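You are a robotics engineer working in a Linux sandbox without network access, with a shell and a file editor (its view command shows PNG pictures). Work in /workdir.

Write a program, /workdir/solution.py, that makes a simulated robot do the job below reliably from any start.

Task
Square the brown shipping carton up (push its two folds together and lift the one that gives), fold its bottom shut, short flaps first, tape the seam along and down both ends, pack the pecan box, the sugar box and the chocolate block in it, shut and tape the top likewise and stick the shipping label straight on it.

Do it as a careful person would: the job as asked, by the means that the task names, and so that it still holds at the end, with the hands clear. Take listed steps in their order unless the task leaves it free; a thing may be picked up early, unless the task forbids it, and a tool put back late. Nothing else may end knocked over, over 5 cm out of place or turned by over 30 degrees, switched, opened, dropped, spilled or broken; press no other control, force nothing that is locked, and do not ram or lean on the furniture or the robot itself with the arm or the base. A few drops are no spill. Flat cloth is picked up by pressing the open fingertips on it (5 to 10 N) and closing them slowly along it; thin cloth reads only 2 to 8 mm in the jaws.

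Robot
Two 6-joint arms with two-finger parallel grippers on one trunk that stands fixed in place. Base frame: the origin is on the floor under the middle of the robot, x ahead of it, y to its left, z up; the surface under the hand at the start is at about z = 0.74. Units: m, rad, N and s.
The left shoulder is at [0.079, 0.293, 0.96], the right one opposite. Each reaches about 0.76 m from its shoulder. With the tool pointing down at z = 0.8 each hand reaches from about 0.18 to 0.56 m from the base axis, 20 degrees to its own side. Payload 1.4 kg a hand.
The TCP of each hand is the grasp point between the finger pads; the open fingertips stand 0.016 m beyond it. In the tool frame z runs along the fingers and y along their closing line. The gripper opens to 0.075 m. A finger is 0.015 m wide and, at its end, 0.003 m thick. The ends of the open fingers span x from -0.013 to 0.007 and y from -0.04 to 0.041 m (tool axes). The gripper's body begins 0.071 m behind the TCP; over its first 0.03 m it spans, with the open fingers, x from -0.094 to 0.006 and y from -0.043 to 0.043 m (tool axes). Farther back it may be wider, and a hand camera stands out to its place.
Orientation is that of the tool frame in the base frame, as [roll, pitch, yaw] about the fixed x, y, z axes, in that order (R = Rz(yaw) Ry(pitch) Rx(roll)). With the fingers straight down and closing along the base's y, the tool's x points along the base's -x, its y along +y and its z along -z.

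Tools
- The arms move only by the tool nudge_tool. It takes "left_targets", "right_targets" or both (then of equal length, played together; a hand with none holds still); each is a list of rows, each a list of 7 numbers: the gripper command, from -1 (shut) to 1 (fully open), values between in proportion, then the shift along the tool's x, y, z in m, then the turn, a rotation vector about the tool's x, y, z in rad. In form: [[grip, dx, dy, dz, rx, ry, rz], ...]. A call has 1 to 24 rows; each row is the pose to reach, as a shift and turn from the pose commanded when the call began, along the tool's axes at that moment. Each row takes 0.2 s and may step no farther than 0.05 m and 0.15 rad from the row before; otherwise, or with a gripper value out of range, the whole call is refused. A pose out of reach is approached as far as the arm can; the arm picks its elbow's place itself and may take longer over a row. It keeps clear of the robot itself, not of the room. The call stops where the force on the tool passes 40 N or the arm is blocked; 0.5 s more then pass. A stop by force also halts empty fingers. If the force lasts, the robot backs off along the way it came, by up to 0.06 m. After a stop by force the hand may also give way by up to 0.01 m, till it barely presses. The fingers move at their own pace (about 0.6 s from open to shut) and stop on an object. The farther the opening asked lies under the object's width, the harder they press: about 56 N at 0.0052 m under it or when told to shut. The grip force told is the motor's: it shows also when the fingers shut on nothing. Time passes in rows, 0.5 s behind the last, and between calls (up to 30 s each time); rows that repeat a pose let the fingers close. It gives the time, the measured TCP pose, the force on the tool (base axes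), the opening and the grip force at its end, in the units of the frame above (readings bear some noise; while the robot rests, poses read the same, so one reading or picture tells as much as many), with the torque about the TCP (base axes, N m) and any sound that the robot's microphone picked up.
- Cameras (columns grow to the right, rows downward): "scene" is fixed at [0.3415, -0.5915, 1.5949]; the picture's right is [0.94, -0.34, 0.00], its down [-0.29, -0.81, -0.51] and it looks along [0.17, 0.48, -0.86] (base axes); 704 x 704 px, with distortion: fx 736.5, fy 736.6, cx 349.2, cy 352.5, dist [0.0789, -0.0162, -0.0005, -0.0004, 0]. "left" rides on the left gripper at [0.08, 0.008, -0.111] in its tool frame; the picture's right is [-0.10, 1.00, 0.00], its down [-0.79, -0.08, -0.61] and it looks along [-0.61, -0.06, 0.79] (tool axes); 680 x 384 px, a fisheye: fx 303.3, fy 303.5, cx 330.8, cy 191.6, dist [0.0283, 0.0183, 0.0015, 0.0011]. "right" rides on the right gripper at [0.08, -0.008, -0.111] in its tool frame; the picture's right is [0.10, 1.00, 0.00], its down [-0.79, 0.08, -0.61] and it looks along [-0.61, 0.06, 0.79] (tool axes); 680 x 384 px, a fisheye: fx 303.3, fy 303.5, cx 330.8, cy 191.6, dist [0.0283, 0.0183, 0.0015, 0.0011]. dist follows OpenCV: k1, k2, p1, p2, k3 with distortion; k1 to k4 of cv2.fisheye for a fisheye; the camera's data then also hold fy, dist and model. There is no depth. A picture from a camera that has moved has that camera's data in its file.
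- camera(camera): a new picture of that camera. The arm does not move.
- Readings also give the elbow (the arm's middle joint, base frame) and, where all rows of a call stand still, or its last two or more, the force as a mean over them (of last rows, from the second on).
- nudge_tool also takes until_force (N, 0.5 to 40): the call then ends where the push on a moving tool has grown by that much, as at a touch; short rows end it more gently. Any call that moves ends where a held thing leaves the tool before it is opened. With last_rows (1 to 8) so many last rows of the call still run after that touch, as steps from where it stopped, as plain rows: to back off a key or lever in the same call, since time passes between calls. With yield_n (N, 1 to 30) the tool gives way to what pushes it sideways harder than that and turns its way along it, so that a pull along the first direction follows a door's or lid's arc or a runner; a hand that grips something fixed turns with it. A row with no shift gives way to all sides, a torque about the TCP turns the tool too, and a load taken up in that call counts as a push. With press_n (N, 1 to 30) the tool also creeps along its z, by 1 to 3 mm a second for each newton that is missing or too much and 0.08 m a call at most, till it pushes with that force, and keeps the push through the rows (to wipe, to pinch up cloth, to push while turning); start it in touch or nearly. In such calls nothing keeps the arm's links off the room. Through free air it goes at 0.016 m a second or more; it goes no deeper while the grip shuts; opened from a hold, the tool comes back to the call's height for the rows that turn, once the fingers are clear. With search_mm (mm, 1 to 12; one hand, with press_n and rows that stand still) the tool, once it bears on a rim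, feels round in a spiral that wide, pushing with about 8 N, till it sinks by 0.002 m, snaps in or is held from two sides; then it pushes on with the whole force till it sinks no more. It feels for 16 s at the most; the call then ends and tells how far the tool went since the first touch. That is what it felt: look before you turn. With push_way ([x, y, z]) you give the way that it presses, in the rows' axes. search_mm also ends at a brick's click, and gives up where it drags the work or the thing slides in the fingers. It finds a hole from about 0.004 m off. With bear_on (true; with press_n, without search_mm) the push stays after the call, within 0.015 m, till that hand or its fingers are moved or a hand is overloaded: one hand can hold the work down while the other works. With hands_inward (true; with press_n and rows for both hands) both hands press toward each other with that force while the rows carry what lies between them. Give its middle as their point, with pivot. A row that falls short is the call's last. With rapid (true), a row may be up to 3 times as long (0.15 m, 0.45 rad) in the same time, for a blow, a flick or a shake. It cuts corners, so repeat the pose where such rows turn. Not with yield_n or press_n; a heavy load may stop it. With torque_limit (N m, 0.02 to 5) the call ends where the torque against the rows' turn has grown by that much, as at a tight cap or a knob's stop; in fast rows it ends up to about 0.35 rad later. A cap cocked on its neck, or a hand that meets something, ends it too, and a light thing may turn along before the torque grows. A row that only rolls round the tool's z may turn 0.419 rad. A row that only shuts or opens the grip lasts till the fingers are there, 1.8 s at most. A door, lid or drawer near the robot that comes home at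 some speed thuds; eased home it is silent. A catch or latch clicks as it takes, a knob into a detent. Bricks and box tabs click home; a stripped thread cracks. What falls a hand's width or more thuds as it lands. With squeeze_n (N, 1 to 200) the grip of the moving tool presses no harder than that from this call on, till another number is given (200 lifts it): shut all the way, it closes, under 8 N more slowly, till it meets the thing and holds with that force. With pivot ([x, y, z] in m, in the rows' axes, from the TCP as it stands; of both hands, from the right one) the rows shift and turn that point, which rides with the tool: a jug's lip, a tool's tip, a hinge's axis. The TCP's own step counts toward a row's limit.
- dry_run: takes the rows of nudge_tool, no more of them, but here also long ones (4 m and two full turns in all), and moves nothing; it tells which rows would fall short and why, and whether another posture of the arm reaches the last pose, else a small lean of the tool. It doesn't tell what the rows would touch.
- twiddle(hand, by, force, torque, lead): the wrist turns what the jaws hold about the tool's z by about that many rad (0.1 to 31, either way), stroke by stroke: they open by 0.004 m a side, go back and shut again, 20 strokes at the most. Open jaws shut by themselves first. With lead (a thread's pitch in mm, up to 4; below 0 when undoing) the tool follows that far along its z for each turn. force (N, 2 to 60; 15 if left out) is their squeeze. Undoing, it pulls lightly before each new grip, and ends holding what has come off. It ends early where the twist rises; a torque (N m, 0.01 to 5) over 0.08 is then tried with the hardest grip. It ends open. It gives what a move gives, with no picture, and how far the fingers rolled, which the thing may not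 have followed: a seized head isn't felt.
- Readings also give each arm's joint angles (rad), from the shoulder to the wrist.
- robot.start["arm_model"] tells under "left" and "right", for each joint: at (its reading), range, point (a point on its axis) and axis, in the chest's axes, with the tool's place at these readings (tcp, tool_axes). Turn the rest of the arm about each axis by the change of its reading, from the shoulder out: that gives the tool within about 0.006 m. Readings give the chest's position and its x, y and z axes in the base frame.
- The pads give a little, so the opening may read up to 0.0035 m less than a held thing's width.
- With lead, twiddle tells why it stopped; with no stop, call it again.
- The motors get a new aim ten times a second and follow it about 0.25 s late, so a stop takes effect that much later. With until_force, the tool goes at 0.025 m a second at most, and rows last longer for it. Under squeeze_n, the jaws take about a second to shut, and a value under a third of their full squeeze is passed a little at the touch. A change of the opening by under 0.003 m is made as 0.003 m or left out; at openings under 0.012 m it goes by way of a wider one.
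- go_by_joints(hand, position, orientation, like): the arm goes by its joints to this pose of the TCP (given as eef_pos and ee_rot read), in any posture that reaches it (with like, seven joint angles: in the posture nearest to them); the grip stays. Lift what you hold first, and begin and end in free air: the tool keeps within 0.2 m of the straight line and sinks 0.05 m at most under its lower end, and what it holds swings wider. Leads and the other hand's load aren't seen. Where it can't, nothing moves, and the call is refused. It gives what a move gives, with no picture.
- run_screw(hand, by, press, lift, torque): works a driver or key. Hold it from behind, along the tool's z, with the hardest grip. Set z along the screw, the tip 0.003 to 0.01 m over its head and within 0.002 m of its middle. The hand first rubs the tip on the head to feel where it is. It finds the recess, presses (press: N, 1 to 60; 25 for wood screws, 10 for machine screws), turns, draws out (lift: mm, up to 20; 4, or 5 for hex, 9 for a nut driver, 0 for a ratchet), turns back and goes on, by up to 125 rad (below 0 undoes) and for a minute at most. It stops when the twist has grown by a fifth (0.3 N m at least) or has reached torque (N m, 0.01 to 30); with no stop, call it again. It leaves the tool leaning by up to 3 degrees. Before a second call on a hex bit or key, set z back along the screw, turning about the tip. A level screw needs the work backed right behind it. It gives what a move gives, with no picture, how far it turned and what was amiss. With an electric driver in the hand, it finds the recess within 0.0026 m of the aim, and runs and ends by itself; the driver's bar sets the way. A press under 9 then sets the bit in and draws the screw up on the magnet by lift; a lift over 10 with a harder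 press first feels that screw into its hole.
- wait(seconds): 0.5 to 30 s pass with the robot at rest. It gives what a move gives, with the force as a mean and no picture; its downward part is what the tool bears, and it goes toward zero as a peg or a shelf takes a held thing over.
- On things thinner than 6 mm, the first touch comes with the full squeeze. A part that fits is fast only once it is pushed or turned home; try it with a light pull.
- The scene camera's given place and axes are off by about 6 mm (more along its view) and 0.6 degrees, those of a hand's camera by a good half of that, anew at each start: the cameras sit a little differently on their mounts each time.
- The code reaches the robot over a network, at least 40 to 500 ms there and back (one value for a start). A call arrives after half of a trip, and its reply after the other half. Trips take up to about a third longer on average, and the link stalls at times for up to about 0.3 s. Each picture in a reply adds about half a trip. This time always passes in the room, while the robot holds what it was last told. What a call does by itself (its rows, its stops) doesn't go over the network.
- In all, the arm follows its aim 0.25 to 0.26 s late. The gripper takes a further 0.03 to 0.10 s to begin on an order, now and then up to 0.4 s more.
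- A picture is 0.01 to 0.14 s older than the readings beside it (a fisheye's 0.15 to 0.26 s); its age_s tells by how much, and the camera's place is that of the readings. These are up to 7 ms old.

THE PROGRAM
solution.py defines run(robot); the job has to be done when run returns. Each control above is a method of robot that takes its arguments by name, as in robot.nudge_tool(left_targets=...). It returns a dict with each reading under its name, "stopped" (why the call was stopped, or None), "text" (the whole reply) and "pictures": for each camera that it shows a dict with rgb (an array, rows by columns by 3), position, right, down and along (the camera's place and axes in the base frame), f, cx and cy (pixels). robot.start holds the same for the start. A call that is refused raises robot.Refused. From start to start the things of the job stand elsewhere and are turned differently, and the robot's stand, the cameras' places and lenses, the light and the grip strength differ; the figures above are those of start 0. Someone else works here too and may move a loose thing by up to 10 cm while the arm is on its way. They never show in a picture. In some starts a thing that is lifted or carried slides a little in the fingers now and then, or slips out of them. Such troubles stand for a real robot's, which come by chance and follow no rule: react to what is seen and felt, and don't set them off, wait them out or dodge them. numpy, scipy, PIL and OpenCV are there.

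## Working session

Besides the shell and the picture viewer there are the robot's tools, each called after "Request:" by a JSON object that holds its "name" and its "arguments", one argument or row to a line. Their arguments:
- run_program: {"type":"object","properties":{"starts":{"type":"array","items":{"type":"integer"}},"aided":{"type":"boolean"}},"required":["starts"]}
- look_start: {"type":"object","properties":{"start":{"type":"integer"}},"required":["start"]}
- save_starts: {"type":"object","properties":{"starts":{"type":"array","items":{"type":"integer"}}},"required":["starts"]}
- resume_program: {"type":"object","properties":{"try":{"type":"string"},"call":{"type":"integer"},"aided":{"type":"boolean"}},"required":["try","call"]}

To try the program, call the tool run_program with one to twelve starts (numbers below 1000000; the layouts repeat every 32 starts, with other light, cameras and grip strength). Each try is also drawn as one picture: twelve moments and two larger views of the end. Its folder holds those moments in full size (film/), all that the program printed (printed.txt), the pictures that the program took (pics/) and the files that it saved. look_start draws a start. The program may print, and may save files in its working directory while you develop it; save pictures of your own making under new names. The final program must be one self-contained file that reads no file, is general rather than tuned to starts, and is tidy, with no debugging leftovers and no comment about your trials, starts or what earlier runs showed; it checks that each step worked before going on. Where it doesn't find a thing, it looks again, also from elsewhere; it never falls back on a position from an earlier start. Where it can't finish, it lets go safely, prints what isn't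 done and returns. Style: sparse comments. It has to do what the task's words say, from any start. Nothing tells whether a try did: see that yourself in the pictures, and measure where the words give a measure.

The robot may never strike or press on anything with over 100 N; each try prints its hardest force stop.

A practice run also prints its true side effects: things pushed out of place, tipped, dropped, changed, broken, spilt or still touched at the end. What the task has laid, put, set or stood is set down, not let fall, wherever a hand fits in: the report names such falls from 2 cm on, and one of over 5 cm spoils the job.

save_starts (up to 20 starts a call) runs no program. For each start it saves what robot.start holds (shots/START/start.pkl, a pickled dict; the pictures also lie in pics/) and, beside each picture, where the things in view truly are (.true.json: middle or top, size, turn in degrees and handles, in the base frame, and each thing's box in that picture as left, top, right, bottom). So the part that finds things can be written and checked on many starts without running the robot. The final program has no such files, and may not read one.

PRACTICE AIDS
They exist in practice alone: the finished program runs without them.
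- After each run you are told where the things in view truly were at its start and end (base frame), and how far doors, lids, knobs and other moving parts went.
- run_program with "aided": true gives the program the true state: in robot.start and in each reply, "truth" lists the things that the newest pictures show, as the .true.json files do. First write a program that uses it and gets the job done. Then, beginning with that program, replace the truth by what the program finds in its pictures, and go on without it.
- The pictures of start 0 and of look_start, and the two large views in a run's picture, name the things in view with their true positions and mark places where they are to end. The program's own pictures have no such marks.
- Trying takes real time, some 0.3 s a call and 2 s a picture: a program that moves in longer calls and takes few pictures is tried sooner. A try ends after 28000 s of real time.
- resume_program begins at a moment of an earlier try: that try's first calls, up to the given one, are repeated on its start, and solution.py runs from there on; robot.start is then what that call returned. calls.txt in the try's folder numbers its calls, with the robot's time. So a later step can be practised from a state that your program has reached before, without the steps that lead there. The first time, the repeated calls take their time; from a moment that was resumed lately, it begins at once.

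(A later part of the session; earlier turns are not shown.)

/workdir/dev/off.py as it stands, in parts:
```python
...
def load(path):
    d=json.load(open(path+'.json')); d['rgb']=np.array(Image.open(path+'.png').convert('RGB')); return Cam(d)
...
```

```bash
cd /workdir; ls; ls dev runs; wc -l dev/*.py; cat dev/kin.py dev/cam.py dev/mot.py
```

```text
dev
pics
runs
shots
solution.py
start0
dev:
aid.py
cam.py
e1.py
e10.py
e11.py
e2.py
e3.py
e4.py
e5.py
e6.py
e7.py
e8.py
e9.py
kin.py
lib0.py
mk.py
mont.py
mot.py
off.py
plan.py

runs:
003_start2
004_start2
005_start27
006_start27
007_start27
008_start27
009_start27
010_start27
011_start27
012_start27
013_start27
014_start27
015_start27
016_start27
017_start27
018_start27
019_start27
020_start27
021_start27
022_start27
   70 dev/aid.py
   51 dev/cam.py
   27 dev/e1.py
   50 dev/e10.py
   42 dev/e11.py
   19 dev/e2.py
   35 dev/e3.py
   15 dev/e4.py
   38 dev/e5.py
   37 dev/e6.py
   59 dev/e7.py
    3 dev/e8.py
   26 dev/e9.py
   80 dev/kin.py
   16 dev/lib0.py
    8 dev/mk.py
   22 dev/mont.py
  100 dev/mot.py
   19 dev/off.py
  102 dev/plan.py
  819 total
import pickle, time
import numpy as np
import cv2
from scipy.spatial.transform import Rotation as Rot
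np.set_printoptions(precision=4, suppress=True, linewidth=200)

X, Y, Z = np.eye(3)
rad, deg = np.radians, np.degrees
def vec(*a): return np.array(a, float)
def rpy(r): return Rot.from_euler('xyz', r).as_matrix()
def to_rpy(R): return Rot.from_matrix(R).as_euler('xyz')
def rotv(v): return Rot.from_rotvec(np.asarray(v, float)).as_matrix()
def logr(R): return Rot.from_matrix(R).as_rotvec()
def unit(v):
    v = np.asarray(v, float); return v / np.linalg.norm(v)
def frame(z, x):
    z = unit(z); x = np.asarray(x, float); x = unit(x - z * (x @ z))
    return np.column_stack([x, np.cross(z, x), z])
def Rz(d): return rotv(Z * rad(d))
def Ry(d): return rotv(Y * rad(d))
def Rx(d): return rotv(X * rad(d))
DOWN = frame([0, 0, -1], [-1, 0, 0])
SIDE = {'left': 1, 'right': -1}
LO = vec(-2.583, -1.536, 0.035, -1.536, 0.035, -2.059)
HI = vec(3.019, 2.059, 3.054, 1.536, 3.107, 2.059)

def ik(h, p, R):
    """Joint angles for a tool pose, and the least distance to a joint limit (below 0: out of reach)."""
    s = SIDE[h]
    w = p - 0.1663 * R[:, 2] - 0.044 * R[:, 0] - vec(0.06, 0.3 * s, 0.96)
    az = np.arctan2(w[1], w[0])
    e, n = vec(np.cos(az), np.sin(az), 0), vec(-np.sin(az), np.cos(az), 0)
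    z = R[:, 2]
    pitch = np.arctan2(z @ e, z[2]) % (2 * np.pi)
    q5 = np.arccos(np.clip(-s * (z @ n), -1, 1))
    a = w @ e - 0.02 - 0.074 * np.sin(pitch)
    b = w[2] - 0.074 * np.cos(pitch)
    l1, l2, off = 0.264, np.hypot(0.06, 0.245), np.arctan2(0.06, 0.245)
    c = (a * a + b * b - l1 * l1 - l2 * l2) / (2 * l1 * l2)
    bend = np.arccos(np.clip(c, -1, 1))
    q2 = np.arctan2(a, b) - np.arctan2(l2 * np.sin(bend), l1 + l2 * np.cos(bend))
    q3 = bend + off
    q4 = pitch - q2 - q3
    x0 = np.cos(pitch) * e - np.sin(pitch) * Z
    q6 = -s * np.arctan2(R[:, 0] @ np.cross(z, x0), R[:, 0] @ x0)
    q = vec(-s * az, q2, q3, q4, q5, q6)
    margin = min((q - LO).min(), (HI - q).min(), bend - 0.15 if c < 1 else (1 - c) * 3 - 0.15)
    return q, margin

def links(h, q):
    s = SIDE[h]; az = -s * q[0]
    e = vec(np.cos(az), np.sin(az), 0)
    d = lambda t: np.sin(t) * e + np.cos(t) * Z
    sh = vec(0.06, 0.3 * s, 0.96) + 0.02 * e
    el = sh + 0.264 * d(q[1])
    j4 = el + 0.245 * d(q[1] + q[2]) - 0.06 * d(q[1] + q[2] + np.pi / 2)
    return sh, el, j4, j4 + 0.074 * d(q[1] + q[2] + q[3])

STIFF = vec(80, 80, 80, 40, 10, 10)

def fk(h, q):
    s = SIDE[h]
    R = rotv(Z * -s * q[0]) @ rotv(Y * (q[1] + q[2] + q[3])) @ rotv(X * s * (np.pi / 2 - q[4])) @ rotv(Z * -s * q[5])
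    return links(h, q)[3] + 0.1663 * R[:, 2] + 0.044 * R[:, 0], R

def axes(h, q):
    s = SIDE[h]
    sh, el, j4, w = links(h, q)
    A = rotv(Z * -s * q[0]); B = A @ rotv(Y * (q[1] + q[2] + q[3]))
    z = B @ rotv(X * s * (np.pi / 2 - q[4])) @ Z
    return np.array([vec(0.06, 0.3 * s, 0.96), sh, el, j4, w, w]), np.array([-s * Z, A @ Y, A @ Y, A @ Y, -s * B @ X, -s * z])

def torques(h, q, point, force):
    P, A = axes(h, q)
    return np.einsum('ij,ij->i', A, np.cross(point - P, force))

def loaded(h, p, R, *loads):
    """The pose to command so that the soft arm rests at (p, R) while it exerts these (point, force) loads."""
    q = ik(h, p, R)[0]
    return fk(h, q + sum(torques(h, q, a, f) for a, f in loads) / STIFF)

class Cam:
    def __init__(self, pic):
        self.rgb = np.asarray(pic['rgb']) if 'rgb' in pic else None
        self.p = np.array(pic['position'], float)
        u, _, v = np.linalg.svd(np.column_stack([pic['right'], pic['down'], pic['along']]))
        self.R = u @ v
        self.f = vec(pic['f'], pic.get('fy', pic['f']))
        self.c = vec(pic['cx'], pic['cy'])
        self.k = np.array(pic.get('dist', [0] * 5), float)
        self.fisheye = pic.get('model') == 'fisheye'

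    def project(self, P):
        q = (np.asarray(P, float) - self.p) @ self.R
        k = self.k
        if self.fisheye:
            r = np.maximum(np.hypot(q[..., 0], q[..., 1]), 1e-9)
            t = np.arctan2(r, q[..., 2]); t2 = t * t
            uv = q[..., :2] * (t * (1 + t2 * (k[0] + t2 * (k[1] + t2 * (k[2] + t2 * k[3])))) / r)[..., None]
        else:
            x, y = np.moveaxis(np.clip(q[..., :2] / np.maximum(q[..., 2:], 1e-3), -1.2, 1.2), -1, 0)
            r2 = x * x + y * y
            g = 1 + r2 * (k[0] + r2 * (k[1] + r2 * k[4]))
            uv = np.stack([x * g + 2 * k[2] * x * y + k[3] * (r2 + 2 * x * x), y * g + k[2] * (r2 + 2 * y * y) + 2 * k[3] * x * y], -1)
        return uv * self.f + self.c

    def rays(self, uv):
        m = (np.asarray(uv, float) - self.c) / self.f
        k = self.k
        if self.fisheye:
            r = np.maximum(np.linalg.norm(m, axis=-1), 1e-9); t = r.copy()
            for _ in range(12):
                t2 = t * t
                t = r / (1 + t2 * (k[0] + t2 * (k[1] + t2 * (k[2] + t2 * k[3]))))
            d = np.concatenate([m * (np.sin(t) / r)[..., None], np.cos(t)[..., None]], -1)
        else:
            K = np.array([[self.f[0], 0, self.c[0]], [0, self.f[1], self.c[1]], [0, 0, 1]])
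            n = cv2.undistortPoints(np.asarray(uv, float).reshape(-1, 1, 2), K, k).reshape(m.shape)
            d = np.concatenate([n, np.ones_like(n[..., :1])], -1)
            d /= np.linalg.norm(d, axis=-1, keepdims=True)
        return d @ self.R.T

    def hit(self, uv, z):
        d = self.rays(uv)
        return self.p + d * ((z - self.p[2]) / np.minimum(d[..., 2:], -1e-6))

    def flat(self, origin, ex, ey, nx, ny, img=None):
        """The picture resampled on a plane: pixel (column i, row j) is origin + i ex + j ey."""
        P = origin + np.arange(nx)[None, :, None] * ex + np.arange(ny)[:, None, None] * ey
        uv = self.project(P).astype(np.float32)
        return cv2.remap(self.rgb if img is None else img, uv[..., 0], uv[..., 1], cv2.INTER_LINEAR)

LOG = []

class Bot:
    def __init__(self, robot):
        self.robot = robot
        self.r = robot.start
        self.cmd = {h: self.pose(h) for h in SIDE}
        self.grip = {h: float(np.clip(self.r[h + '_width'] / 0.0375 - 1, -1, 1)) for h in SIDE}
        for h in SIDE:
            if self.r[h + '_gripper_force'] > 5: self.grip[h] = -1.0
        self.truth = {}
        self.n = 0
        self.note(robot.start)

    def note(self, r):
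        for t in r.get('truth') or []:
            self.truth[t['name'].replace('brown shipping carton', 'c')] = t

    def pose(self, h):
        return np.array(self.r[h + '_eef_pos']), rpy(self.r[h + '_ee_rot'])

    def force(self, h):
        return np.array(self.r.get(h + '_mean force', self.r[h + '_contact_force']))

    def show(self, tag, hands=SIDE):
        s = '#%d %s t=%.0f' % (self.n, tag, self.r['time'])
        for h in hands:
            p, R = self.pose(h)
            s += ' | %s p%s e%s a%s F%s w%.4f' % (h[0], np.round(p, 3), np.round((p - self.cmd[h][0]) * 1000).astype(int), np.round(deg(logr(R @ self.cmd[h][1].T)), 1), np.round(self.force(h), 0), self.r[h + '_width'])
        if self.r.get('stopped'): s += ' STOP ' + str(self.r['stopped'])
        for k in self.r:
            if 'sound' in k or 'hear' in k: s += ' %s:%s' % (k, self.r[k])
        print(s)

    def look(self, cam):
        r = self.robot.camera(camera=cam); self.n += 1
        self.note(r)
        return r['pictures'][cam]

    def wait(self, s):
        self.r = self.robot.wait(seconds=s); self.n += 1

    def jump(self, h, p, R):
        self.r = self.robot.go_by_joints(hand=h, position=[float(v) for v in p], orientation=[float(v) for v in to_rpy(R)])
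        self.n += 1
        self.cmd[h] = (np.array(p, float), R)

    def move(self, left=None, right=None, step=0.03, turn=0.12, hold=0, grip=None, **kw):
        """Runs through the poses given for each hand; False if the robot stopped on the way."""
        ways = {h: (w if isinstance(w, list) else [w]) for h, w in (('left', left), ('right', right)) if w is not None}
        self.grip.update(grip or {})
        rows = {h: [] for h in ways}
        at = {h: self.cmd[h] for h in ways}
        for i in range(max(map(len, ways.values()))):
            to = {h: w[min(i, len(w) - 1)] for h, w in ways.items()}
            spin = {h: logr(to[h][1] @ at[h][1].T) for h in ways}
            n = max(1, *(int(np.ceil(max(np.linalg.norm(to[h][0] - at[h][0]) / step, np.linalg.norm(spin[h]) / turn) - 1e-6)) for h in ways))
            for h in ways:
                rows[h] += [(at[h][0] + (to[h][0] - at[h][0]) * k / n, rotv(spin[h] * k / n) @ at[h][1]) for k in range(1, n + 1)]
            at = to
        for h in ways:
            rows[h] += [rows[h][-1]] * hold
            worst = min(ik(h, *r)[1] for r in rows[h])
            if worst < 0: print('   limit', h, round(worst, 3), min((ik(h, *r) for r in rows[h]), key=lambda a: a[1])[0])
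        total = len(next(iter(rows.values())))
        calls = -(-total // 24)
        for c in range(calls):
            part = {h: rows[h][c * total // calls:(c + 1) * total // calls] for h in ways}
            args = {}
            for h in ways:
                p0, R0 = self.cmd[h]
                args[h + '_targets'] = [[float(self.grip[h]), *map(float, R0.T @ (p - p0)), *map(float, logr(R0.T @ R))] for p, R in part[h]]
            self.r = self.robot.nudge_tool(**args, **kw); self.n += 1
            LOG.append(({h: part[h][-1] if h in part else self.cmd[h] for h in SIDE}, {k: v for k, v in self.r.items() if k not in ('pictures', 'truth', 'text')}))
            if self.r['stopped']:
                for h in ways: self.cmd[h] = self.pose(h)
                return False
            for h in ways: self.cmd[h] = part[h][-1]
        return True

    def go(self, h, *poses, grip=None, **kw):
        return self.move(**{h: list(poses)}, grip=None if grip is None else {h: grip}, **kw)

    def by(self, h, d, **kw):
        return self.go(h, (self.cmd[h][0] + np.asarray(d, float), self.cmd[h][1]), **kw)

    def jaws(self, h, g, **kw):
        return self.go(h, self.cmd[h], grip=g, **kw)

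def opening(w): return w / 0.0375 - 1

def tell(b, *cams):
    b.truth = {}
    for c in cams: b.look(c)
    T = b.truth
    s = ' '.join('%s=%.1f' % (''.join(w[0] for w in n.split()[1:]), t['now']) for n, t in T.items() if 'now' in t)
    for n in ('c', 'c inside'):
        if n in T: s += ' %s %s y%s t%s' % (n, T[n].get('centre', T[n].get('top')), T[n]['yaw'], T[n].get('tilt'))
    print('   T:', s)
```

```bash
cd /workdir; cat dev/plan.py dev/aid.py dev/mk.py dev/mont.py
```

```text
TABLE = 0.74

def box(centre, size, R=np.eye(3)):
    return np.asarray(centre, float), np.asarray(R, float), np.asarray(size, float) / 2

def distance(b, P):
    d = np.abs((P - b[0]) @ b[1]) - b[2]
    return np.linalg.norm(np.maximum(d, 0), axis=-1) + np.minimum(d.max(-1), 0)

def balls(a, b, n, r, r2=None):
    return np.column_stack([np.linspace(a, b, n), np.linspace(r, r if r2 is None else r2, n)])

def hand_balls(width):
    """The gripper as balls (x, y, z, radius) in the tool frame."""
    parts = [balls([-0.044, 0, -0.11], [-0.044, 0, -0.15], 3, 0.03), balls([0, 0, -0.118], [0.08, 0, -0.115], 6, 0.01, 0.019)]
    for s in (-1, 1):
        y = s * width / 2
        parts += [balls([x0, y + s * 0.002, 0.012], [x1, y + s * 0.012, -0.052], 7, 0.005, 0.013)
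                  for x0, x1 in ((0.002, -0.005), (-0.004, -0.044), (-0.008, -0.083))]
    parts += [balls([-0.081, y, -0.086], [-0.007, y, -0.086], 5, 0.017) for y in (-0.029, 0, 0.029)]
    return np.vstack(parts)

def arm_balls(h, q, hand):
    p, R = fk(h, q)
    sh, el, j4, w = links(h, q)
    top = unit(np.cross(axes(h, q)[1][1], w - j4))
    rest = [balls(sh, el, 5, 0.05), balls(el, j4, 8, 0.05, 0.04), balls(j4, w, 2, 0.04), balls(w - 0.03 * top, w - 0.065 * top, 2, 0.037)]
    return np.vstack([np.column_stack([p + hand[:, :3] @ R.T, hand[:, 3]]), *rest])

TRUNK = [box([0, 0, 0.5], [0.12, 0.12, 1.0]), box([0, 0, 0.96], [0.09, 0.4, 0.1])]

def clearance(B, boxes, other=None):
    gap = min((distance(b, B[:, :3]) - B[:, 3]).min() for b in boxes)
    if other is not None:
        gap = min(gap, (np.linalg.norm(B[:, None, :3] - other[None, :, :3], axis=-1) - B[:, None, 3] - other[None, :, 3]).min())
    return gap

def find_way(q0, q1, room, want=0.03):
    """Joint angles to pass from q0 to q1 so that room(q) stays over want, or over what the ends have."""
    weight = vec(0.45, 0.45, 0.35, 0.25, 0.2, 0.1)
    span = lambda a, b: np.linalg.norm((a - b) * weight)
    ends = [(q, room(q) - 0.003) for q in (q0, q1)]
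    def ok(q):
        return room(q) > min(want, *(r + 0.15 * span(q, e) for e, r in ends))
    def free(a, b):
        n = int(span(a, b) / 0.015) + 1
        return all(ok(a + (b - a) * k / n) for k in sorted(range(1, n + 1), key=lambda k: -(k & -k)))
    if free(q0, q1): return [q1]
    rng = np.random.default_rng(0)
    trees = [[(q0, None)], [(q1, None)]]
    def trace(t, i): return [] if i is None else trace(t, t[i][1]) + [t[i][0]]
    for k in range(1500):
        a, b = trees[k % 2], trees[1 - k % 2]
        aim = np.clip(q0 + (q1 - q0) * rng.random() + rng.normal(size=6) * 0.45, LO + 0.15, HI - 0.15)
        i = min(range(len(a)), key=lambda i: span(a[i][0], aim))
        q = a[i][0] + (aim - a[i][0]) * min(1, rng.choice([0.04, 0.15]) / span(a[i][0], aim))
        if q[2] < 0.45 or not free(a[i][0], q): continue
        a.append((q, i))
        j = min(range(len(b)), key=lambda j: span(b[j][0], q))
        if free(q, b[j][0]):
            way = trace(a, len(a) - 1) + trace(b, j)[::-1]
            way = way[::-1] if k % 2 else way
            short, i = [], 0
            while i < len(way) - 1:
                i = next(j for j in range(len(way) - 1, i, -1) if j == i + 1 or free(way[i], way[j]))
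                short.append(way[i])
            return short

class Mover(Bot):
    def __init__(self, robot):
        super().__init__(robot)
        self.world = {'table': box([0.75, 0, TABLE - 0.05], [1.2, 2.0, 0.1])}
        self.held = {h: np.zeros((0, 4)) for h in SIDE}

    def shape(self, h, width=None):
        return np.vstack([hand_balls(self.r[h + '_width'] if width is None else width), self.held[h]])

    def room(self, h, skip=(), width=None, alone=False):
        """A function of the joint angles: how far this arm stays from everything else."""
        o = 'left' if h == 'right' else 'right'
        other = None if alone else arm_balls(o, ik(o, *self.pose(o))[0], self.shape(o))
        hand = self.shape(h, width)
        boxes = [b for n, b in self.world.items() if not n.startswith(skip)]
        def gap(q):
            B = arm_balls(h, q, hand)
            return min(clearance(B, boxes, other), clearance(B[:len(hand)], TRUNK))
        return gap

    def travel(self, h, p, R, want=0.03, step=0.04, turn=0.14):
        q0, (q1, margin) = ik(h, *self.cmd[h])[0], ik(h, p, R)
        if margin < 0: raise RuntimeError('the %s hand cannot reach %s' % (h, p.round(2)))
        room = self.room(h)
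        way = find_way(q0, q1, room, want) or find_way(q0, q1, room, want / 3)
        if way is None: raise RuntimeError('no free way for the %s hand' % h)
        poses, last = [], self.cmd[h]
        for a, b in zip([q0] + way, way):
            fine = [fk(h, q) for q in np.linspace(a, b, int(np.abs(b - a).max() / 0.01) + 2)]
            for pose, ahead in zip(fine, fine[1:] + [None]):
                if ahead is None or np.linalg.norm(ahead[0] - last[0]) > step or np.linalg.norm(logr(ahead[1] @ last[1].T)) > turn:
                    poses.append(pose); last = pose
        return self.go(h, *poses, step=0.049, turn=0.149)

import base64, sys
OUT = []
def say(*a):
    s = ' '.join(str(np.round(x, 3)) if isinstance(x, (np.ndarray, float)) else str(x) for x in a)
    OUT.append(s); print(s)

def true_carton(b, *cams):
    """(centre, axes a w h, wall angle, flap angles) from the aids."""
    b.truth = {}
    for c in cams or ('scene', 'left', 'right'):
        b.look(c)
        T = b.truth
        walls = [n for n in T if n.endswith('wall')]
        if walls and any('flap' in n for n in T) and not cams: break
    if not walls: return None
    h = -unit(T[walls[0]]['axis'])
    a = None
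    for n, t in T.items():
        if 'flap' not in n: continue
        s = n.split(); ax = np.array(t['axis']) * (1 if s[2] == 'top' else -1)
        if s[1] in ('front', 'back'): a = ax * (1 if s[1] == 'back' else -1); break
        a = np.cross(ax * (1 if s[1] == 'left' else -1), h) * -1
    a = unit(a - h * (a @ h)); w = np.cross(h, a)
    th = T[walls[0]]['now'] if 'back' not in walls[0] else 180 - T[walls[0]]['now']
    s = -np.cos(rad(th)) * a + np.sin(rad(th)) * w
    off = {'left': 0.11175 * a, 'right': -0.11175 * a, 'back': 0.08175 * s}
    c = np.mean([np.array(T[n]['centre']) - off[n.split()[1]] for n in walls], 0)
    flaps = {''.join(x[0] for x in n.split()[1:3]): round(t['now']) for n, t in sorted(T.items()) if 'flap' in n}
    return c, np.column_stack([a, w, h]), th, flaps

def report(b, tag, *cams):
    k = true_carton(b, *cams)
    if k is None: say(tag, 'not seen'); return
    c, K, th, fl = k
    say(tag, 'c', c, 'a', K[:, 0].round(2), 'h', K[:, 2].round(2), 'th', round(th), ' '.join('%s%d' % x for x in fl.items() if abs(x[1]) > 1))
    return k

def state(b, tag):
    s = '#%d %s' % (b.n, tag)
    for h in SIDE:
        p, R = b.pose(h)
        s += ' %s%s F%s w%.3f' % (h[0], (p + 0.016 * R[:, 2]).round(3), b.force(h).round(), b.r[h + '_width'])
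    say(s + (' STOP ' + b.r['stopped'][:90] if b.r.get('stopped') else ''))

def checkpoint(job, name):
    d = {k: v for k, v in job.__dict__.items() if k not in ('robot', 'r')}
    pickle.dump(d, open('ck_%s.pkl' % name, 'wb'))
    say('CK', name, 'call', job.n)

def harness(job, body):
    if STATE: job.__dict__.update(pickle.loads(base64.b64decode(STATE)))
    try: body(job)
    except Exception:
        import traceback; say(traceback.format_exc()[-700:])
    pickle.dump(LOG, open('log.pkl', 'wb'))
    print(' ' * 3000 + '\n' + '\n'.join(OUT))

def true_world(b, start):
    for n, t in start.items():
        if n in ('pecan box', 'sugar box', 'chocolate block', 'label feeder', 'red tape gun'):
            b.world[n] = box(t['centre'], t['size'], Rz(t['yaw']))

def carton_boxes(b, c, K, lo=0.1355, hi=0.1355):
    b.world['carton'] = box(c + K[:, 2] * (hi - lo) / 2, [0.227, 0.167, lo + hi], K)

def check(b, h, poses, tag='', skip=('carton',), width=None):
    room = b.room(h, skip, width)
    r = [(room(ik(h, *p)[0]), ik(h, *p)[1]) for p in poses]
    say('  chk', tag, h, 'room %.3f margin %.2f' % (min(x[0] for x in r), min(x[1] for x in r)))
import sys,glob,base64,pickle
# usage: mk.py [run:checkpoint] files...
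a=sys.argv[1:]; st=''
if ':' in a[0]:
    run,ck=a.pop(0).split(':'); d=glob.glob(f'/workdir/runs/{run}*')[0]
    raw=open(f'{d}/ck_{ck}.pkl','rb').read(); st=base64.b64encode(raw).decode()
s=''.join(open(f'/workdir/dev/{f}.py').read() for f in ['kin','cam','mot','plan','aid']+a)+f'\nSTATE={st!r}\n'
open('/workdir/solution.py','w').write(s); compile(s,'s','exec')
import sys,glob,os
from PIL import Image, ImageDraw
# usage: mont.py run cols width pattern...   (pattern: glob within pics/, optional @x0,y0,x1,y1 crop)
run=sys.argv[1]; cols=int(sys.argv[2]); w=int(sys.argv[3])
d=sorted(glob.glob('/workdir/runs/*'))[-1] if run=='last' else glob.glob(f'/workdir/runs/{run}*')[0]
ims=[]
for pat in sys.argv[4:]:
    crop=None
    if '@' in pat: pat,c=pat.split('@'); crop=tuple(map(int,c.split(',')))
    fs=sorted(glob.glob(f'{d}/{pat}' if '/' in pat else f'{d}/pics/{pat}.png'))
    for f in fs:
        if os.path.basename(f).startswith('000') and '000' not in pat: continue
        im=Image.open(f).convert('RGB')
        if crop: im=im.crop(crop)
        im=im.resize((w,int(w*im.height/im.width)),Image.LANCZOS)
        ImageDraw.Draw(im).text((3,3),os.path.basename(f)[:-4],fill=(255,255,0)); ims.append(im)
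rows=[ims[i:i+cols] for i in range(0,len(ims),cols)]
W=Image.new('RGB',(w*cols,sum(max(i.height for i in r) for r in rows))); y=0
for r in rows:
    for k,i in enumerate(r): W.paste(i,(k*w,y))
    y+=max(i.height for i in r)
W.save('/tmp/a.png'); print(d,W.size,len(ims))
```

```bash
cd /workdir; cat dev/e7.py dev/e10.py dev/e11.py
```

```text
def hinge(b,*cams):
    for c in cams:
        tell(b,c)
        w=[x['now'] if 'back' not in n else 180-x['now'] for n,x in b.truth.items() if 'wall' in n]
        if w: return w[0]
def run(robot):
    b = Bot(robot)
    cx, yl = 0.42, 0.21
    corr={h:np.zeros(3) for h in SIDE}
    def P(h,p,tilt,F=(0,0,0)):
        R=Rx(-SIDE[h]*tilt)@Ry(-20)@DOWN
        return loaded(h,p+corr[h]-0.016*R[:,2],R,(p,vec(*F)))
    def tipof(h):
        p,R=b.pose(h); return p+0.016*R[:,2]
    b.move(left=[P('left',vec(cx,yl+0.022,z),7) for z in (0.86,0.736)], right=[P('right',vec(cx,yl-0.392,z),7) for z in (0.86,0.742)], grip={'left':-1,'right':-1})
    b.move(left=P('left',vec(cx,yl+0.010,0.738),7,(0,-3,-2)),right=P('right',vec(cx,yl-0.376,0.745),7,(0,3,0)),step=0.008)
    out=[]
    def AC(a):
        ya=yl-0.16*(1-np.cos(rad(min(a,90))))*np.clip((a-10)/20,0,1)
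        return vec(cx,ya,0.7435),vec(cx,ya-0.22-0.16*np.cos(rad(a)),0.7435+0.16*np.sin(rad(a)))
    def poses(F,a):
        A,C=AC(a)
        d=unit(A-C)
        tl=np.interp(a,[20,55,105],[7,15,57]); tr=np.interp(a,[20,90],[7,-15])
        up=np.clip((a-20)/15,0,1)
        return P('left',A+vec(0,0.010-0.006*up,-0.0055+0.008*up),tl,-F*d[1]*Y+Z*(-2*(1-up)-F*d[2]*up*0.7)-2*up*Y),P('right',C+vec(0,0.004,-0.008)+vec(0,-0.008,0)*np.clip((a-20)/70,0,1),tr,F*d)
    def note(tag):
        b.show(tag)
        t=hinge(b,'right','scene')
        c=b.truth.get('c',{})
        out.append('%s th%s L%s R%s f%s%s %s y%s t%s'%(tag,t,tipof('left').round(3),tipof('right').round(3),b.force('left')[1:].round(),b.force('right')[1:].round(),c.get('centre'),c.get('yaw'),c.get('tilt')))
        return t
    def step(F,a):
        l,r=poses(F,a)
        if not b.move(left=l,right=r,step=0.015): b.show('stop'); print('\n'.join(out)); raise SystemExit
        for h in SIDE: corr[h][0]-=0.4*(tipof(h)[0]-cx)
    for F in (10,16,20,24,26,28,30):
        step(F,11)
        if F>20 and note('F%d'%F)>6: break
    for F,a in ((26,14),(23,18),(20,24),(18,30),(16,38),(15,46),(14,55),(13,65),(12,75),(11,85),(10,95),(9,105)):
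        step(F,a)
        if a>30:
            e=tipof('left')[1]-AC(a)[0][1]-0.005
            corr['left'][1]-=0.5*e
        if a in (30,46,65,85,105): note('a%d'%a)
    def over(a,F=10):
        A,C=AC(a)
        phi=np.interp(a,[105,135],[22,5])
        return P('right',C+vec(0,-0.006,-0.006),-20,F*vec(0,np.sin(rad(phi)),-np.cos(rad(phi))))
    b.go('right',over(110,11),step=0.015)
    p,R=b.pose('left'); b.go('left',(p-0.1*R[:,2],R),(vec(0.42,0.32,0.93),Ry(-20)@DOWN)); note('alone')
    for top,hold in ((135,0),(135,10),(155,0)):
        b.go('right',*[over(a) for a in np.linspace(110,top,4)],step=0.015)
        if hold: b.wait(hold)
        note('over%d'%top)
        b.go('right',*[over(a,F) for a,F in ((110,5),(90,0),(75,-1),(60,-2))],step=0.015); note(' back')
        b.go('right',*[over(a,F) for a,F in ((75,0),(90,4),(105,11))],step=0.015)
    b.go('right',*[over(a,F) for a,F in ((90,0),(75,-1),(60,-2))],step=0.015); note(' back')
    print(' '*1200+'\n'+'\n'.join(out))
def tip_pose(h,p,R,F=(0,0,0)):
    return loaded(h,p-0.016*R[:,2],R,(p,np.asarray(F,float)))
def flapgrip(K,c,psi,flex,along=0,back=0):
    a,w,h=K.T
    hinge=c+0.082*w-0.0555*h+along*a
    hf=np.cos(rad(flex))*h-np.sin(rad(flex))*w
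    z=np.cos(rad(psi))*hf+np.sin(rad(psi))*a
    y=-unit(np.cross(hf,a))
    return hinge-0.058*hf-back*z, np.column_stack([np.cross(y,z),y,z])
def body(b):
    for n,c,sz,y in (('pecan',[0.436,0.316,0.762],[0.115,0.055,0.045],87),('sugar',[0.275,-0.273,0.762],[0.1,0.052,0.044],75),('choc',[0.29,0.36,0.753],[0.085,0.05,0.026],-92),('feeder',[0.53,0.31,0.777],[0.12,0.146,0.075],-90),('gun',[0.489,-0.316,0.769],[0.307,0.125,0.058],10),('leaflet',[0.78,0.02,0.87],[0.19,0.42,0.265],0)):
        b.world[n]=box(c,sz,Rz(y))
    c,K,th,_=report(b,'start'); carton_boxes(b,c,K)
    p,R=flapgrip(K,c,35,15); p[2]=c[2]+0.082
    b.jaws('right',1)
    b.travel('right',p-0.07*R[:,2],R)
    b.go('right',(p,R),step=0.015); b.jaws('right',-1); state(b,'grip'); report(b,'grip')
    ways=[]
    for phi in np.linspace(15,99,8):
        yaw=np.interp(phi,[50,99],[0,-30])
        z=0.76+0.083*abs(np.cos(rad(phi-9)))+0.1355*np.sin(rad(phi-9))
        ways.append(flapgrip(Rz(yaw)@rotv(K[:,0]*rad(phi-9))@K,vec(c[0],c[1],z),35,9))
    b.go('right',*ways[:4]); report(b,'mid')
    b.go('right',*ways[4:]); state(b,'hang'); report(b,'hang')
    K1=Rz(-30)@rotv(K[:,0]*np.pi/2)@K; c1=vec(c[0],c[1],0.874)
    b.go('right',flapgrip(K1,c1,35,0),step=0.01); report(b,'down')
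    K1=Rz(30)@K1
    b.go('right',flapgrip(K1,c1,35,-15),step=0.01); report(b,'yawed')
    b.jaws('right',1); p,R=b.cmd['right']; b.go('right',(p-0.07*R[:,2],R))
    c,K,th,_=report(b,'free')
    carton_boxes(b,c,K); checkpoint(b,'stood')
    a=K[:,0]; yaw=deg(np.arctan2(a[1],a[0]))-90
    def P(h,phi,off=0,F=0,r=0.055):
        s=SIDE[h]; f=rad(phi)
        d=np.cos(f)*Z-s*np.sin(f)*a; n=s*np.cos(f)*a+np.sin(f)*Z
        tip=c+s*0.11*a+0.052*Z+r*d+(0.0035+off)*n+Rz(yaw)@vec(-0.02,0,0)
        R=Rz(yaw)@Ry(-15)@Rx(-s*np.interp(phi,[0,90],[35,5]))@DOWN
        return loaded(h,tip+s*0.039*R[:,1]-0.016*R[:,2],R,(tip,-n*F))
    def both(*ways,**kw): return b.move(**{h:[P(h,*w) for w in ways] for h in SIDE},**kw)
    for h in SIDE:
        b.travel(h,*P(h,0,0.04)); check(b,h,[P(h,f) for f in (0,45,90,135)])
    both((0,0.03),grip={'left':1,'right':1}); state(b,'near')
    both((0,),(20,0,2),(45,0,4),step=0.015); state(b,'45'); report(b,'45')
    both((70,0,4),(90,0,3),step=0.015); state(b,'90'); report(b,'90')
    both((90,0.05),step=0.015); report(b,'off')
    both((90,0,2),(110,0,2),(135,0,2),step=0.015); state(b,'135'); report(b,'135')
    both((110,),(90,0.0),(90,0.05),step=0.015); report(b,'off')
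    b.wait(10); report(b,'off10')
    checkpoint(b,'short')
def run(robot): harness(Mover(robot),body)
import itertools
def tip_pose(h,p,R,F=(0,0,0)):
    return loaded(h,p-0.016*R[:,2],R,(p,np.asarray(F,float)))
def flap_pinch(c,axis,top,side,along,psi,flex,sg):
    a=Rz(axis)@X; n=side*np.cross(Z,a)
    hinge=vec(c[0],c[1],top)+0.082*n+along*a
    down=-np.cos(rad(flex))*Z+np.sin(rad(flex))*n
    z=np.cos(rad(psi))*down+np.sin(rad(psi))*a
    y=sg*unit(np.cross(down,a))
    return hinge-0.058*down, np.column_stack([np.cross(y,z),y,z])
def swivel(b,c0,ax0,c1,ax1,top):
    best=(-9,)
    for h,side,along,psi,flex,sg in itertools.product(SIDE,(1,-1),(-0.05,0,0.05),(-40,-20,0,20,40),(0,12),(1,-1)):
        way=[flap_pinch(c0+(c1-c0)*t,ax0+(ax1-ax0)*t,top,side,along,psi,flex,sg) for t in np.linspace(0,1,5)]
        p,R=way[0]; q,Q=way[-1]
        m=min(0.4,*(ik(h,*w)[1] for w in way+[(p-0.06*R[:,2],R),(q-0.06*Q[:,2],Q)]))-flex*0.005-abs(along)-abs(psi)*0.001
        if m>best[0]: best=(m,h,way,(side,along,psi,flex,sg))
    m,h,way,o=best; say('swivel',m,h,o)
    p,R=way[0]
    b.jaws(h,1); b.travel(h,p-0.06*R[:,2],R); b.go(h,(p,R),step=0.015); b.jaws(h,-1)
    b.go(h,*way[1:],step=0.015,turn=0.1); b.jaws(h,1)
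    p,R=way[-1]; b.go(h,(p-0.06*R[:,2],R))
def body(b):
    for h in SIDE: b.travel(h,vec(0.33,0.3*SIDE[h],1.0),Ry(-20)@DOWN)
    c,K,th,_=report(b,'start'); carton_boxes(b,c,K)
    swivel(b,c,deg(np.arctan2(K[1,0],K[0,0])),vec(0.43,0,0),170,0.9315)
    c,K,th,_=report(b,'turned'); carton_boxes(b,c,K)
    checkpoint(b,'turned')
    u=K[:,0]; yaw=deg(np.arctan2(-u[1],-u[0])); w=Rz(yaw)@Y
    def P(h,phi,off=0,F=0,r=0.05):
        s=SIDE[h]; f=rad(phi)
        d=np.cos(f)*Z-s*np.sin(f)*w; n=s*np.cos(f)*w+np.sin(f)*Z
        tip=c+s*0.08*w+0.0555*Z+r*d+(0.005+off)*n
        R=Rz(yaw)@Ry(-15)@Rx(-s*np.interp(phi,[0,90],[45,30]))@DOWN
        return tip_pose(h,tip,R,-n*F)
    def both(*ways,**kw): return b.move(**{h:[P(h,*w) for w in ways] for h in SIDE},**kw)
    for h in SIDE: b.jaws(h,-1); b.travel(h,*P(h,0,0.04))
    both((0,),(10,0,2),(20,0,4),step=0.015); state(b,'20'); report(b,'20')
    both((45,0,7),step=0.015); state(b,'45'); report(b,'45')
    both((70,0,7),(90,0,7),step=0.015); state(b,'90'); report(b,'90')
    checkpoint(b,'long')
def run(robot): harness(Mover(robot),body)
```

View /workdir/start0/pics/000_scene.png

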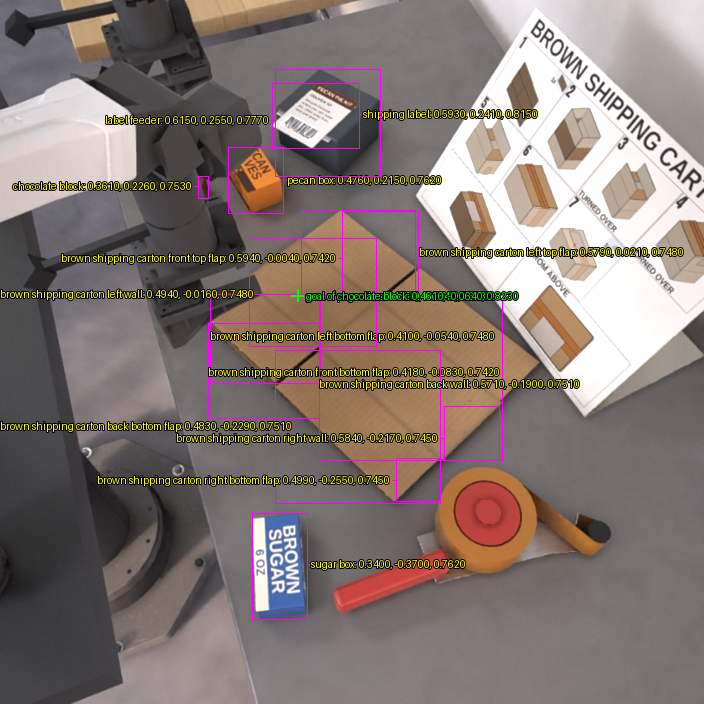

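```bash
cd /workdir; ls runs/022_start27 runs/022_start27/pics runs/022_start27/film; tail -20 runs/022_start27/printed.txt; cat shots/27/pics/*scene*.true.json | python3 -c "
import json,sys
d=json.load(sys.stdin)
for t in (d if isinstance(d,list) else d.get('things',d)): print(t)
"
```

```text
runs/022_start27:
calls.txt
ck_long.pkl
ck_turned.pkl
film
film.png
log.pkl
pics
printed.txt
solution.py

runs/022_start27/film:
00_67s.png
01_79s.png
02_85s.png
03_96s.png
04_107s.png
05_123s.png
06_128s.png
07_135s.png
08_143s.png
09_154s.png
10_155s.png
11_157s.png

runs/022_start27/pics:
104_scene.json
104_scene.png
107_scene.json
107_scene.png
117_scene.json
117_scene.png
124_scene.json
124_scene.png
126_scene.json
126_scene.png
128_scene.json
128_scene.png
CK turned call 95
#100 20 l[0.436 0.068 0.975] F[5. 6. 3.] w0.000 r[ 0.396 -0.085  0.974] F[-3. -7.  0.] w0.000
20 c [ 0.415 -0.011  0.876] a [-0.97  0.23  0.  ] h [-0. -0. -1.] th 89 bb4 fb2 lb32 rb71
#102 45 l[0.438 0.068 0.961] F[ 3. 13.  7.] w0.000 r[ 0.396 -0.084  0.953] F[ -2. -11.   5.] w0.000
45 c [ 0.415 -0.011  0.876] a [-0.97  0.23  0.  ] h [-0. -0. -1.] th 89 bb4 bt2 fb2 lb32 rb71
#104 90 l[0.443 0.072 0.929] F[ 1. 15. 10.] w0.000 r[ 0.399 -0.084  0.919] F[ -3. -15.   8.] w0.000
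90 c [ 0.418 -0.01   0.876] a [-0.97  0.25  0.  ] h [-0. -0. -1.] th 91 bb2 bt2 fb4 lb32 rb71
CK long call 105
                                                                                                                                                                                                                                                                                                                                                                                                                                                                                                                                                                                                                                                                                                                                                                                                                                                                                                                                                                                                                                                                                                                                                                                                                                                                                                                                                                                                                                                                                                                                                                                                                                                                                                                                                                                                                                                                                                                                                                                                                                                                                                                                                                                                                                                                                                                                                                                 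                                                                                                                                                                                                                                                                                                                                                                                                                                                                                                                                                                                                                                                                                                                                       
start c [0.421 0.089 0.876] a [0.11 0.99 0.  ] h [-0. -0. -1.] th 87 lb32 rb71
swivel 0.196 left (-1, -0.05, -40, 12, 1)
turned c [ 0.415 -0.009  0.876] a [-0.97  0.24  0.  ] h [-0. -0. -1.] th 88 bb2 lb32 rb71
CK turned call 95
#100 20 l[0.436 0.068 0.975] F[5. 6. 3.] w0.000 r[ 0.396 -0.085  0.974] F[-3. -7.  0.] w0.000
20 c [ 0.415 -0.011  0.876] a [-0.97  0.23  0.  ] h [-0. -0. -1.] th 89 bb4 fb2 lb32 rb71
#102 45 l[0.438 0.068 0.961] F[ 3. 13.  7.] w0.000 r[ 0.396 -0.084  0.953] F[ -2. -11.   5.] w0.000
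45 c [ 0.415 -0.011  0.876] a [-0.97  0.23  0.  ] h [-0. -0. -1.] th 89 bb4 bt2 fb2 lb32 rb71
#104 90 l[0.443 0.072 0.929] F[ 1. 15. 10.] w0.000 r[ 0.399 -0.084  0.919] F[ -3. -15.   8.] w0.000
90 c [ 0.418 -0.01   0.876] a [-0.97  0.25  0.  ] h [-0. -0. -1.] th 91 bb2 bt2 fb4 lb32 rb71
CK long call 105
{'name': 'brown shipping carton', 'centre': [0.425, 0.1, 0.742], 'size': [0.22, 0.111, 0.004], 'yaw': -90.0, 'tilt': 0, 'foot_top_z': [0.74, 0.743]}
{'name': 'pecan box', 'centre': [0.436, 0.316, 0.762], 'size': [0.115, 0.055, 0.045], 'yaw': 87.0, 'tilt': 0, 'foot_top_z': [0.74, 0.785], 'box': [228, 126, 269, 201]}
{'name': 'brown shipping carton inside', 'top': [0.375, 0.1, 0.823], 'size': [0.208, 0.148], 'yaw': -90.0}
{'name': 'sugar box', 'centre': [0.275, -0.273, 0.762], 'size': [0.1, 0.052, 0.044], 'yaw': 75.0, 'tilt': 0, 'foot_top_z': [0.74, 0.784], 'box': [236, 509, 296, 624]}
{'name': 'chocolate block', 'centre': [0.29, 0.36, 0.753], 'size': [0.085, 0.05, 0.026], 'yaw': -92.0, 'tilt': 0, 'foot_top_z': [0.74, 0.766], 'box': [112, 148, 156, 206]}
{'name': 'shipping label', 'centre': [0.518, 0.31, 0.815], 'size': [0.076, 0.114, 0.0], 'yaw': -90.0, 'tilt': 0, 'foot_top_z': [0.814, 0.816], 'box': [246, 101, 336, 153]}
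{'name': 'brown shipping carton back bottom flap', 'centre': [0.329, -0.06, 0.751], 'handles': [[0.296, -0.096, 0.751]], 'moves': 'turns', 'axis': [0.0, -1.0, 0.0], 'pivot': [0.369, -0.06, 0.751], 'now': 0.0, 'shut_open': [90.0, 0.0], 'box': [195, 317, 314, 479]}
{'name': 'brown shipping carton right bottom flap', 'centre': [0.333, -0.09, 0.745], 'handles': [[0.3, -0.064, 0.744]], 'moves': 'turns', 'axis': [0.0, 1.0, -0.03], 'pivot': [0.373, -0.09, 0.745], 'now': -0.0, 'shut_open': [90.0, 0.0], 'box': [251, 454, 313, 480]}
{'name': 'brown shipping carton left bottom flap', 'centre': [0.333, 0.13, 0.748], 'handles': [[0.3, 0.104, 0.749]], 'moves': 'turns', 'axis': [0.0, -1.0, 0.03], 'pivot': [0.373, 0.13, 0.748], 'now': 0.0, 'shut_open': [90.0, 0.0], 'box': [191, 239, 257, 333]}
{'name': 'brown shipping carton back wall', 'centre': [0.425, -0.06, 0.751], 'moves': 'turns', 'axis': [-1.0, 0.0, 0.0], 'pivot': [0.425, -0.17, 0.749], 'now': 178.0, 'shut_open': [90.0, 0.0], 'box': [254, 290, 403, 457]}
{'name': 'brown shipping carton front bottom flap', 'centre': [0.329, 0.1, 0.742], 'handles': [[0.296, 0.136, 0.742]], 'moves': 'turns', 'axis': [0.0, 1.0, 0.0], 'pivot': [0.369, 0.1, 0.742], 'now': 0.0, 'shut_open': [90.0, 0.0], 'box': [188, 315, 254, 374]}
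{'name': 'brown shipping carton left wall', 'centre': [0.425, 0.13, 0.748], 'moves': 'turns', 'axis': [-1.0, 0.0, 0.0], 'pivot': [0.425, 0.05, 0.749], 'now': 2.0, 'shut_open': [90.0, 0.0], 'box': [224, 214, 331, 314]}
{'name': 'label feeder', 'centre': [0.544, 0.31, 0.777], 'size': [0.12, 0.118, 0.075], 'yaw': -90.0, 'tilt': 0, 'foot_top_z': [0.74, 0.815], 'box': [258, 89, 359, 195]}
{'name': 'brown shipping carton right wall', 'centre': [0.425, -0.09, 0.745], 'moves': 'turns', 'axis': [-1.0, 0.0, 0.0], 'pivot': [0.425, -0.01, 0.743], 'now': 2.0, 'shut_open': [90.0, 0.0], 'box': [317, 426, 399, 457]}
{'name': 'brown shipping carton left top flap', 'centre': [0.517, 0.13, 0.748], 'handles': [[0.55, 0.13, 0.748]], 'moves': 'turns', 'axis': [0.0, 1.0, -0.03], 'pivot': [0.477, 0.13, 0.748], 'now': 0.0, 'shut_open': [90.0, 0.0], 'box': [290, 200, 385, 291]}
{'name': 'brown shipping carton back top flap', 'centre': [0.521, -0.06, 0.751], 'handles': [[0.554, -0.06, 0.751]], 'moves': 'turns', 'axis': [0.0, 1.0, 0.0], 'pivot': [0.481, -0.06, 0.751], 'now': 0.0, 'shut_open': [90.0, 0.0], 'box': [335, 274, 461, 422]}
```

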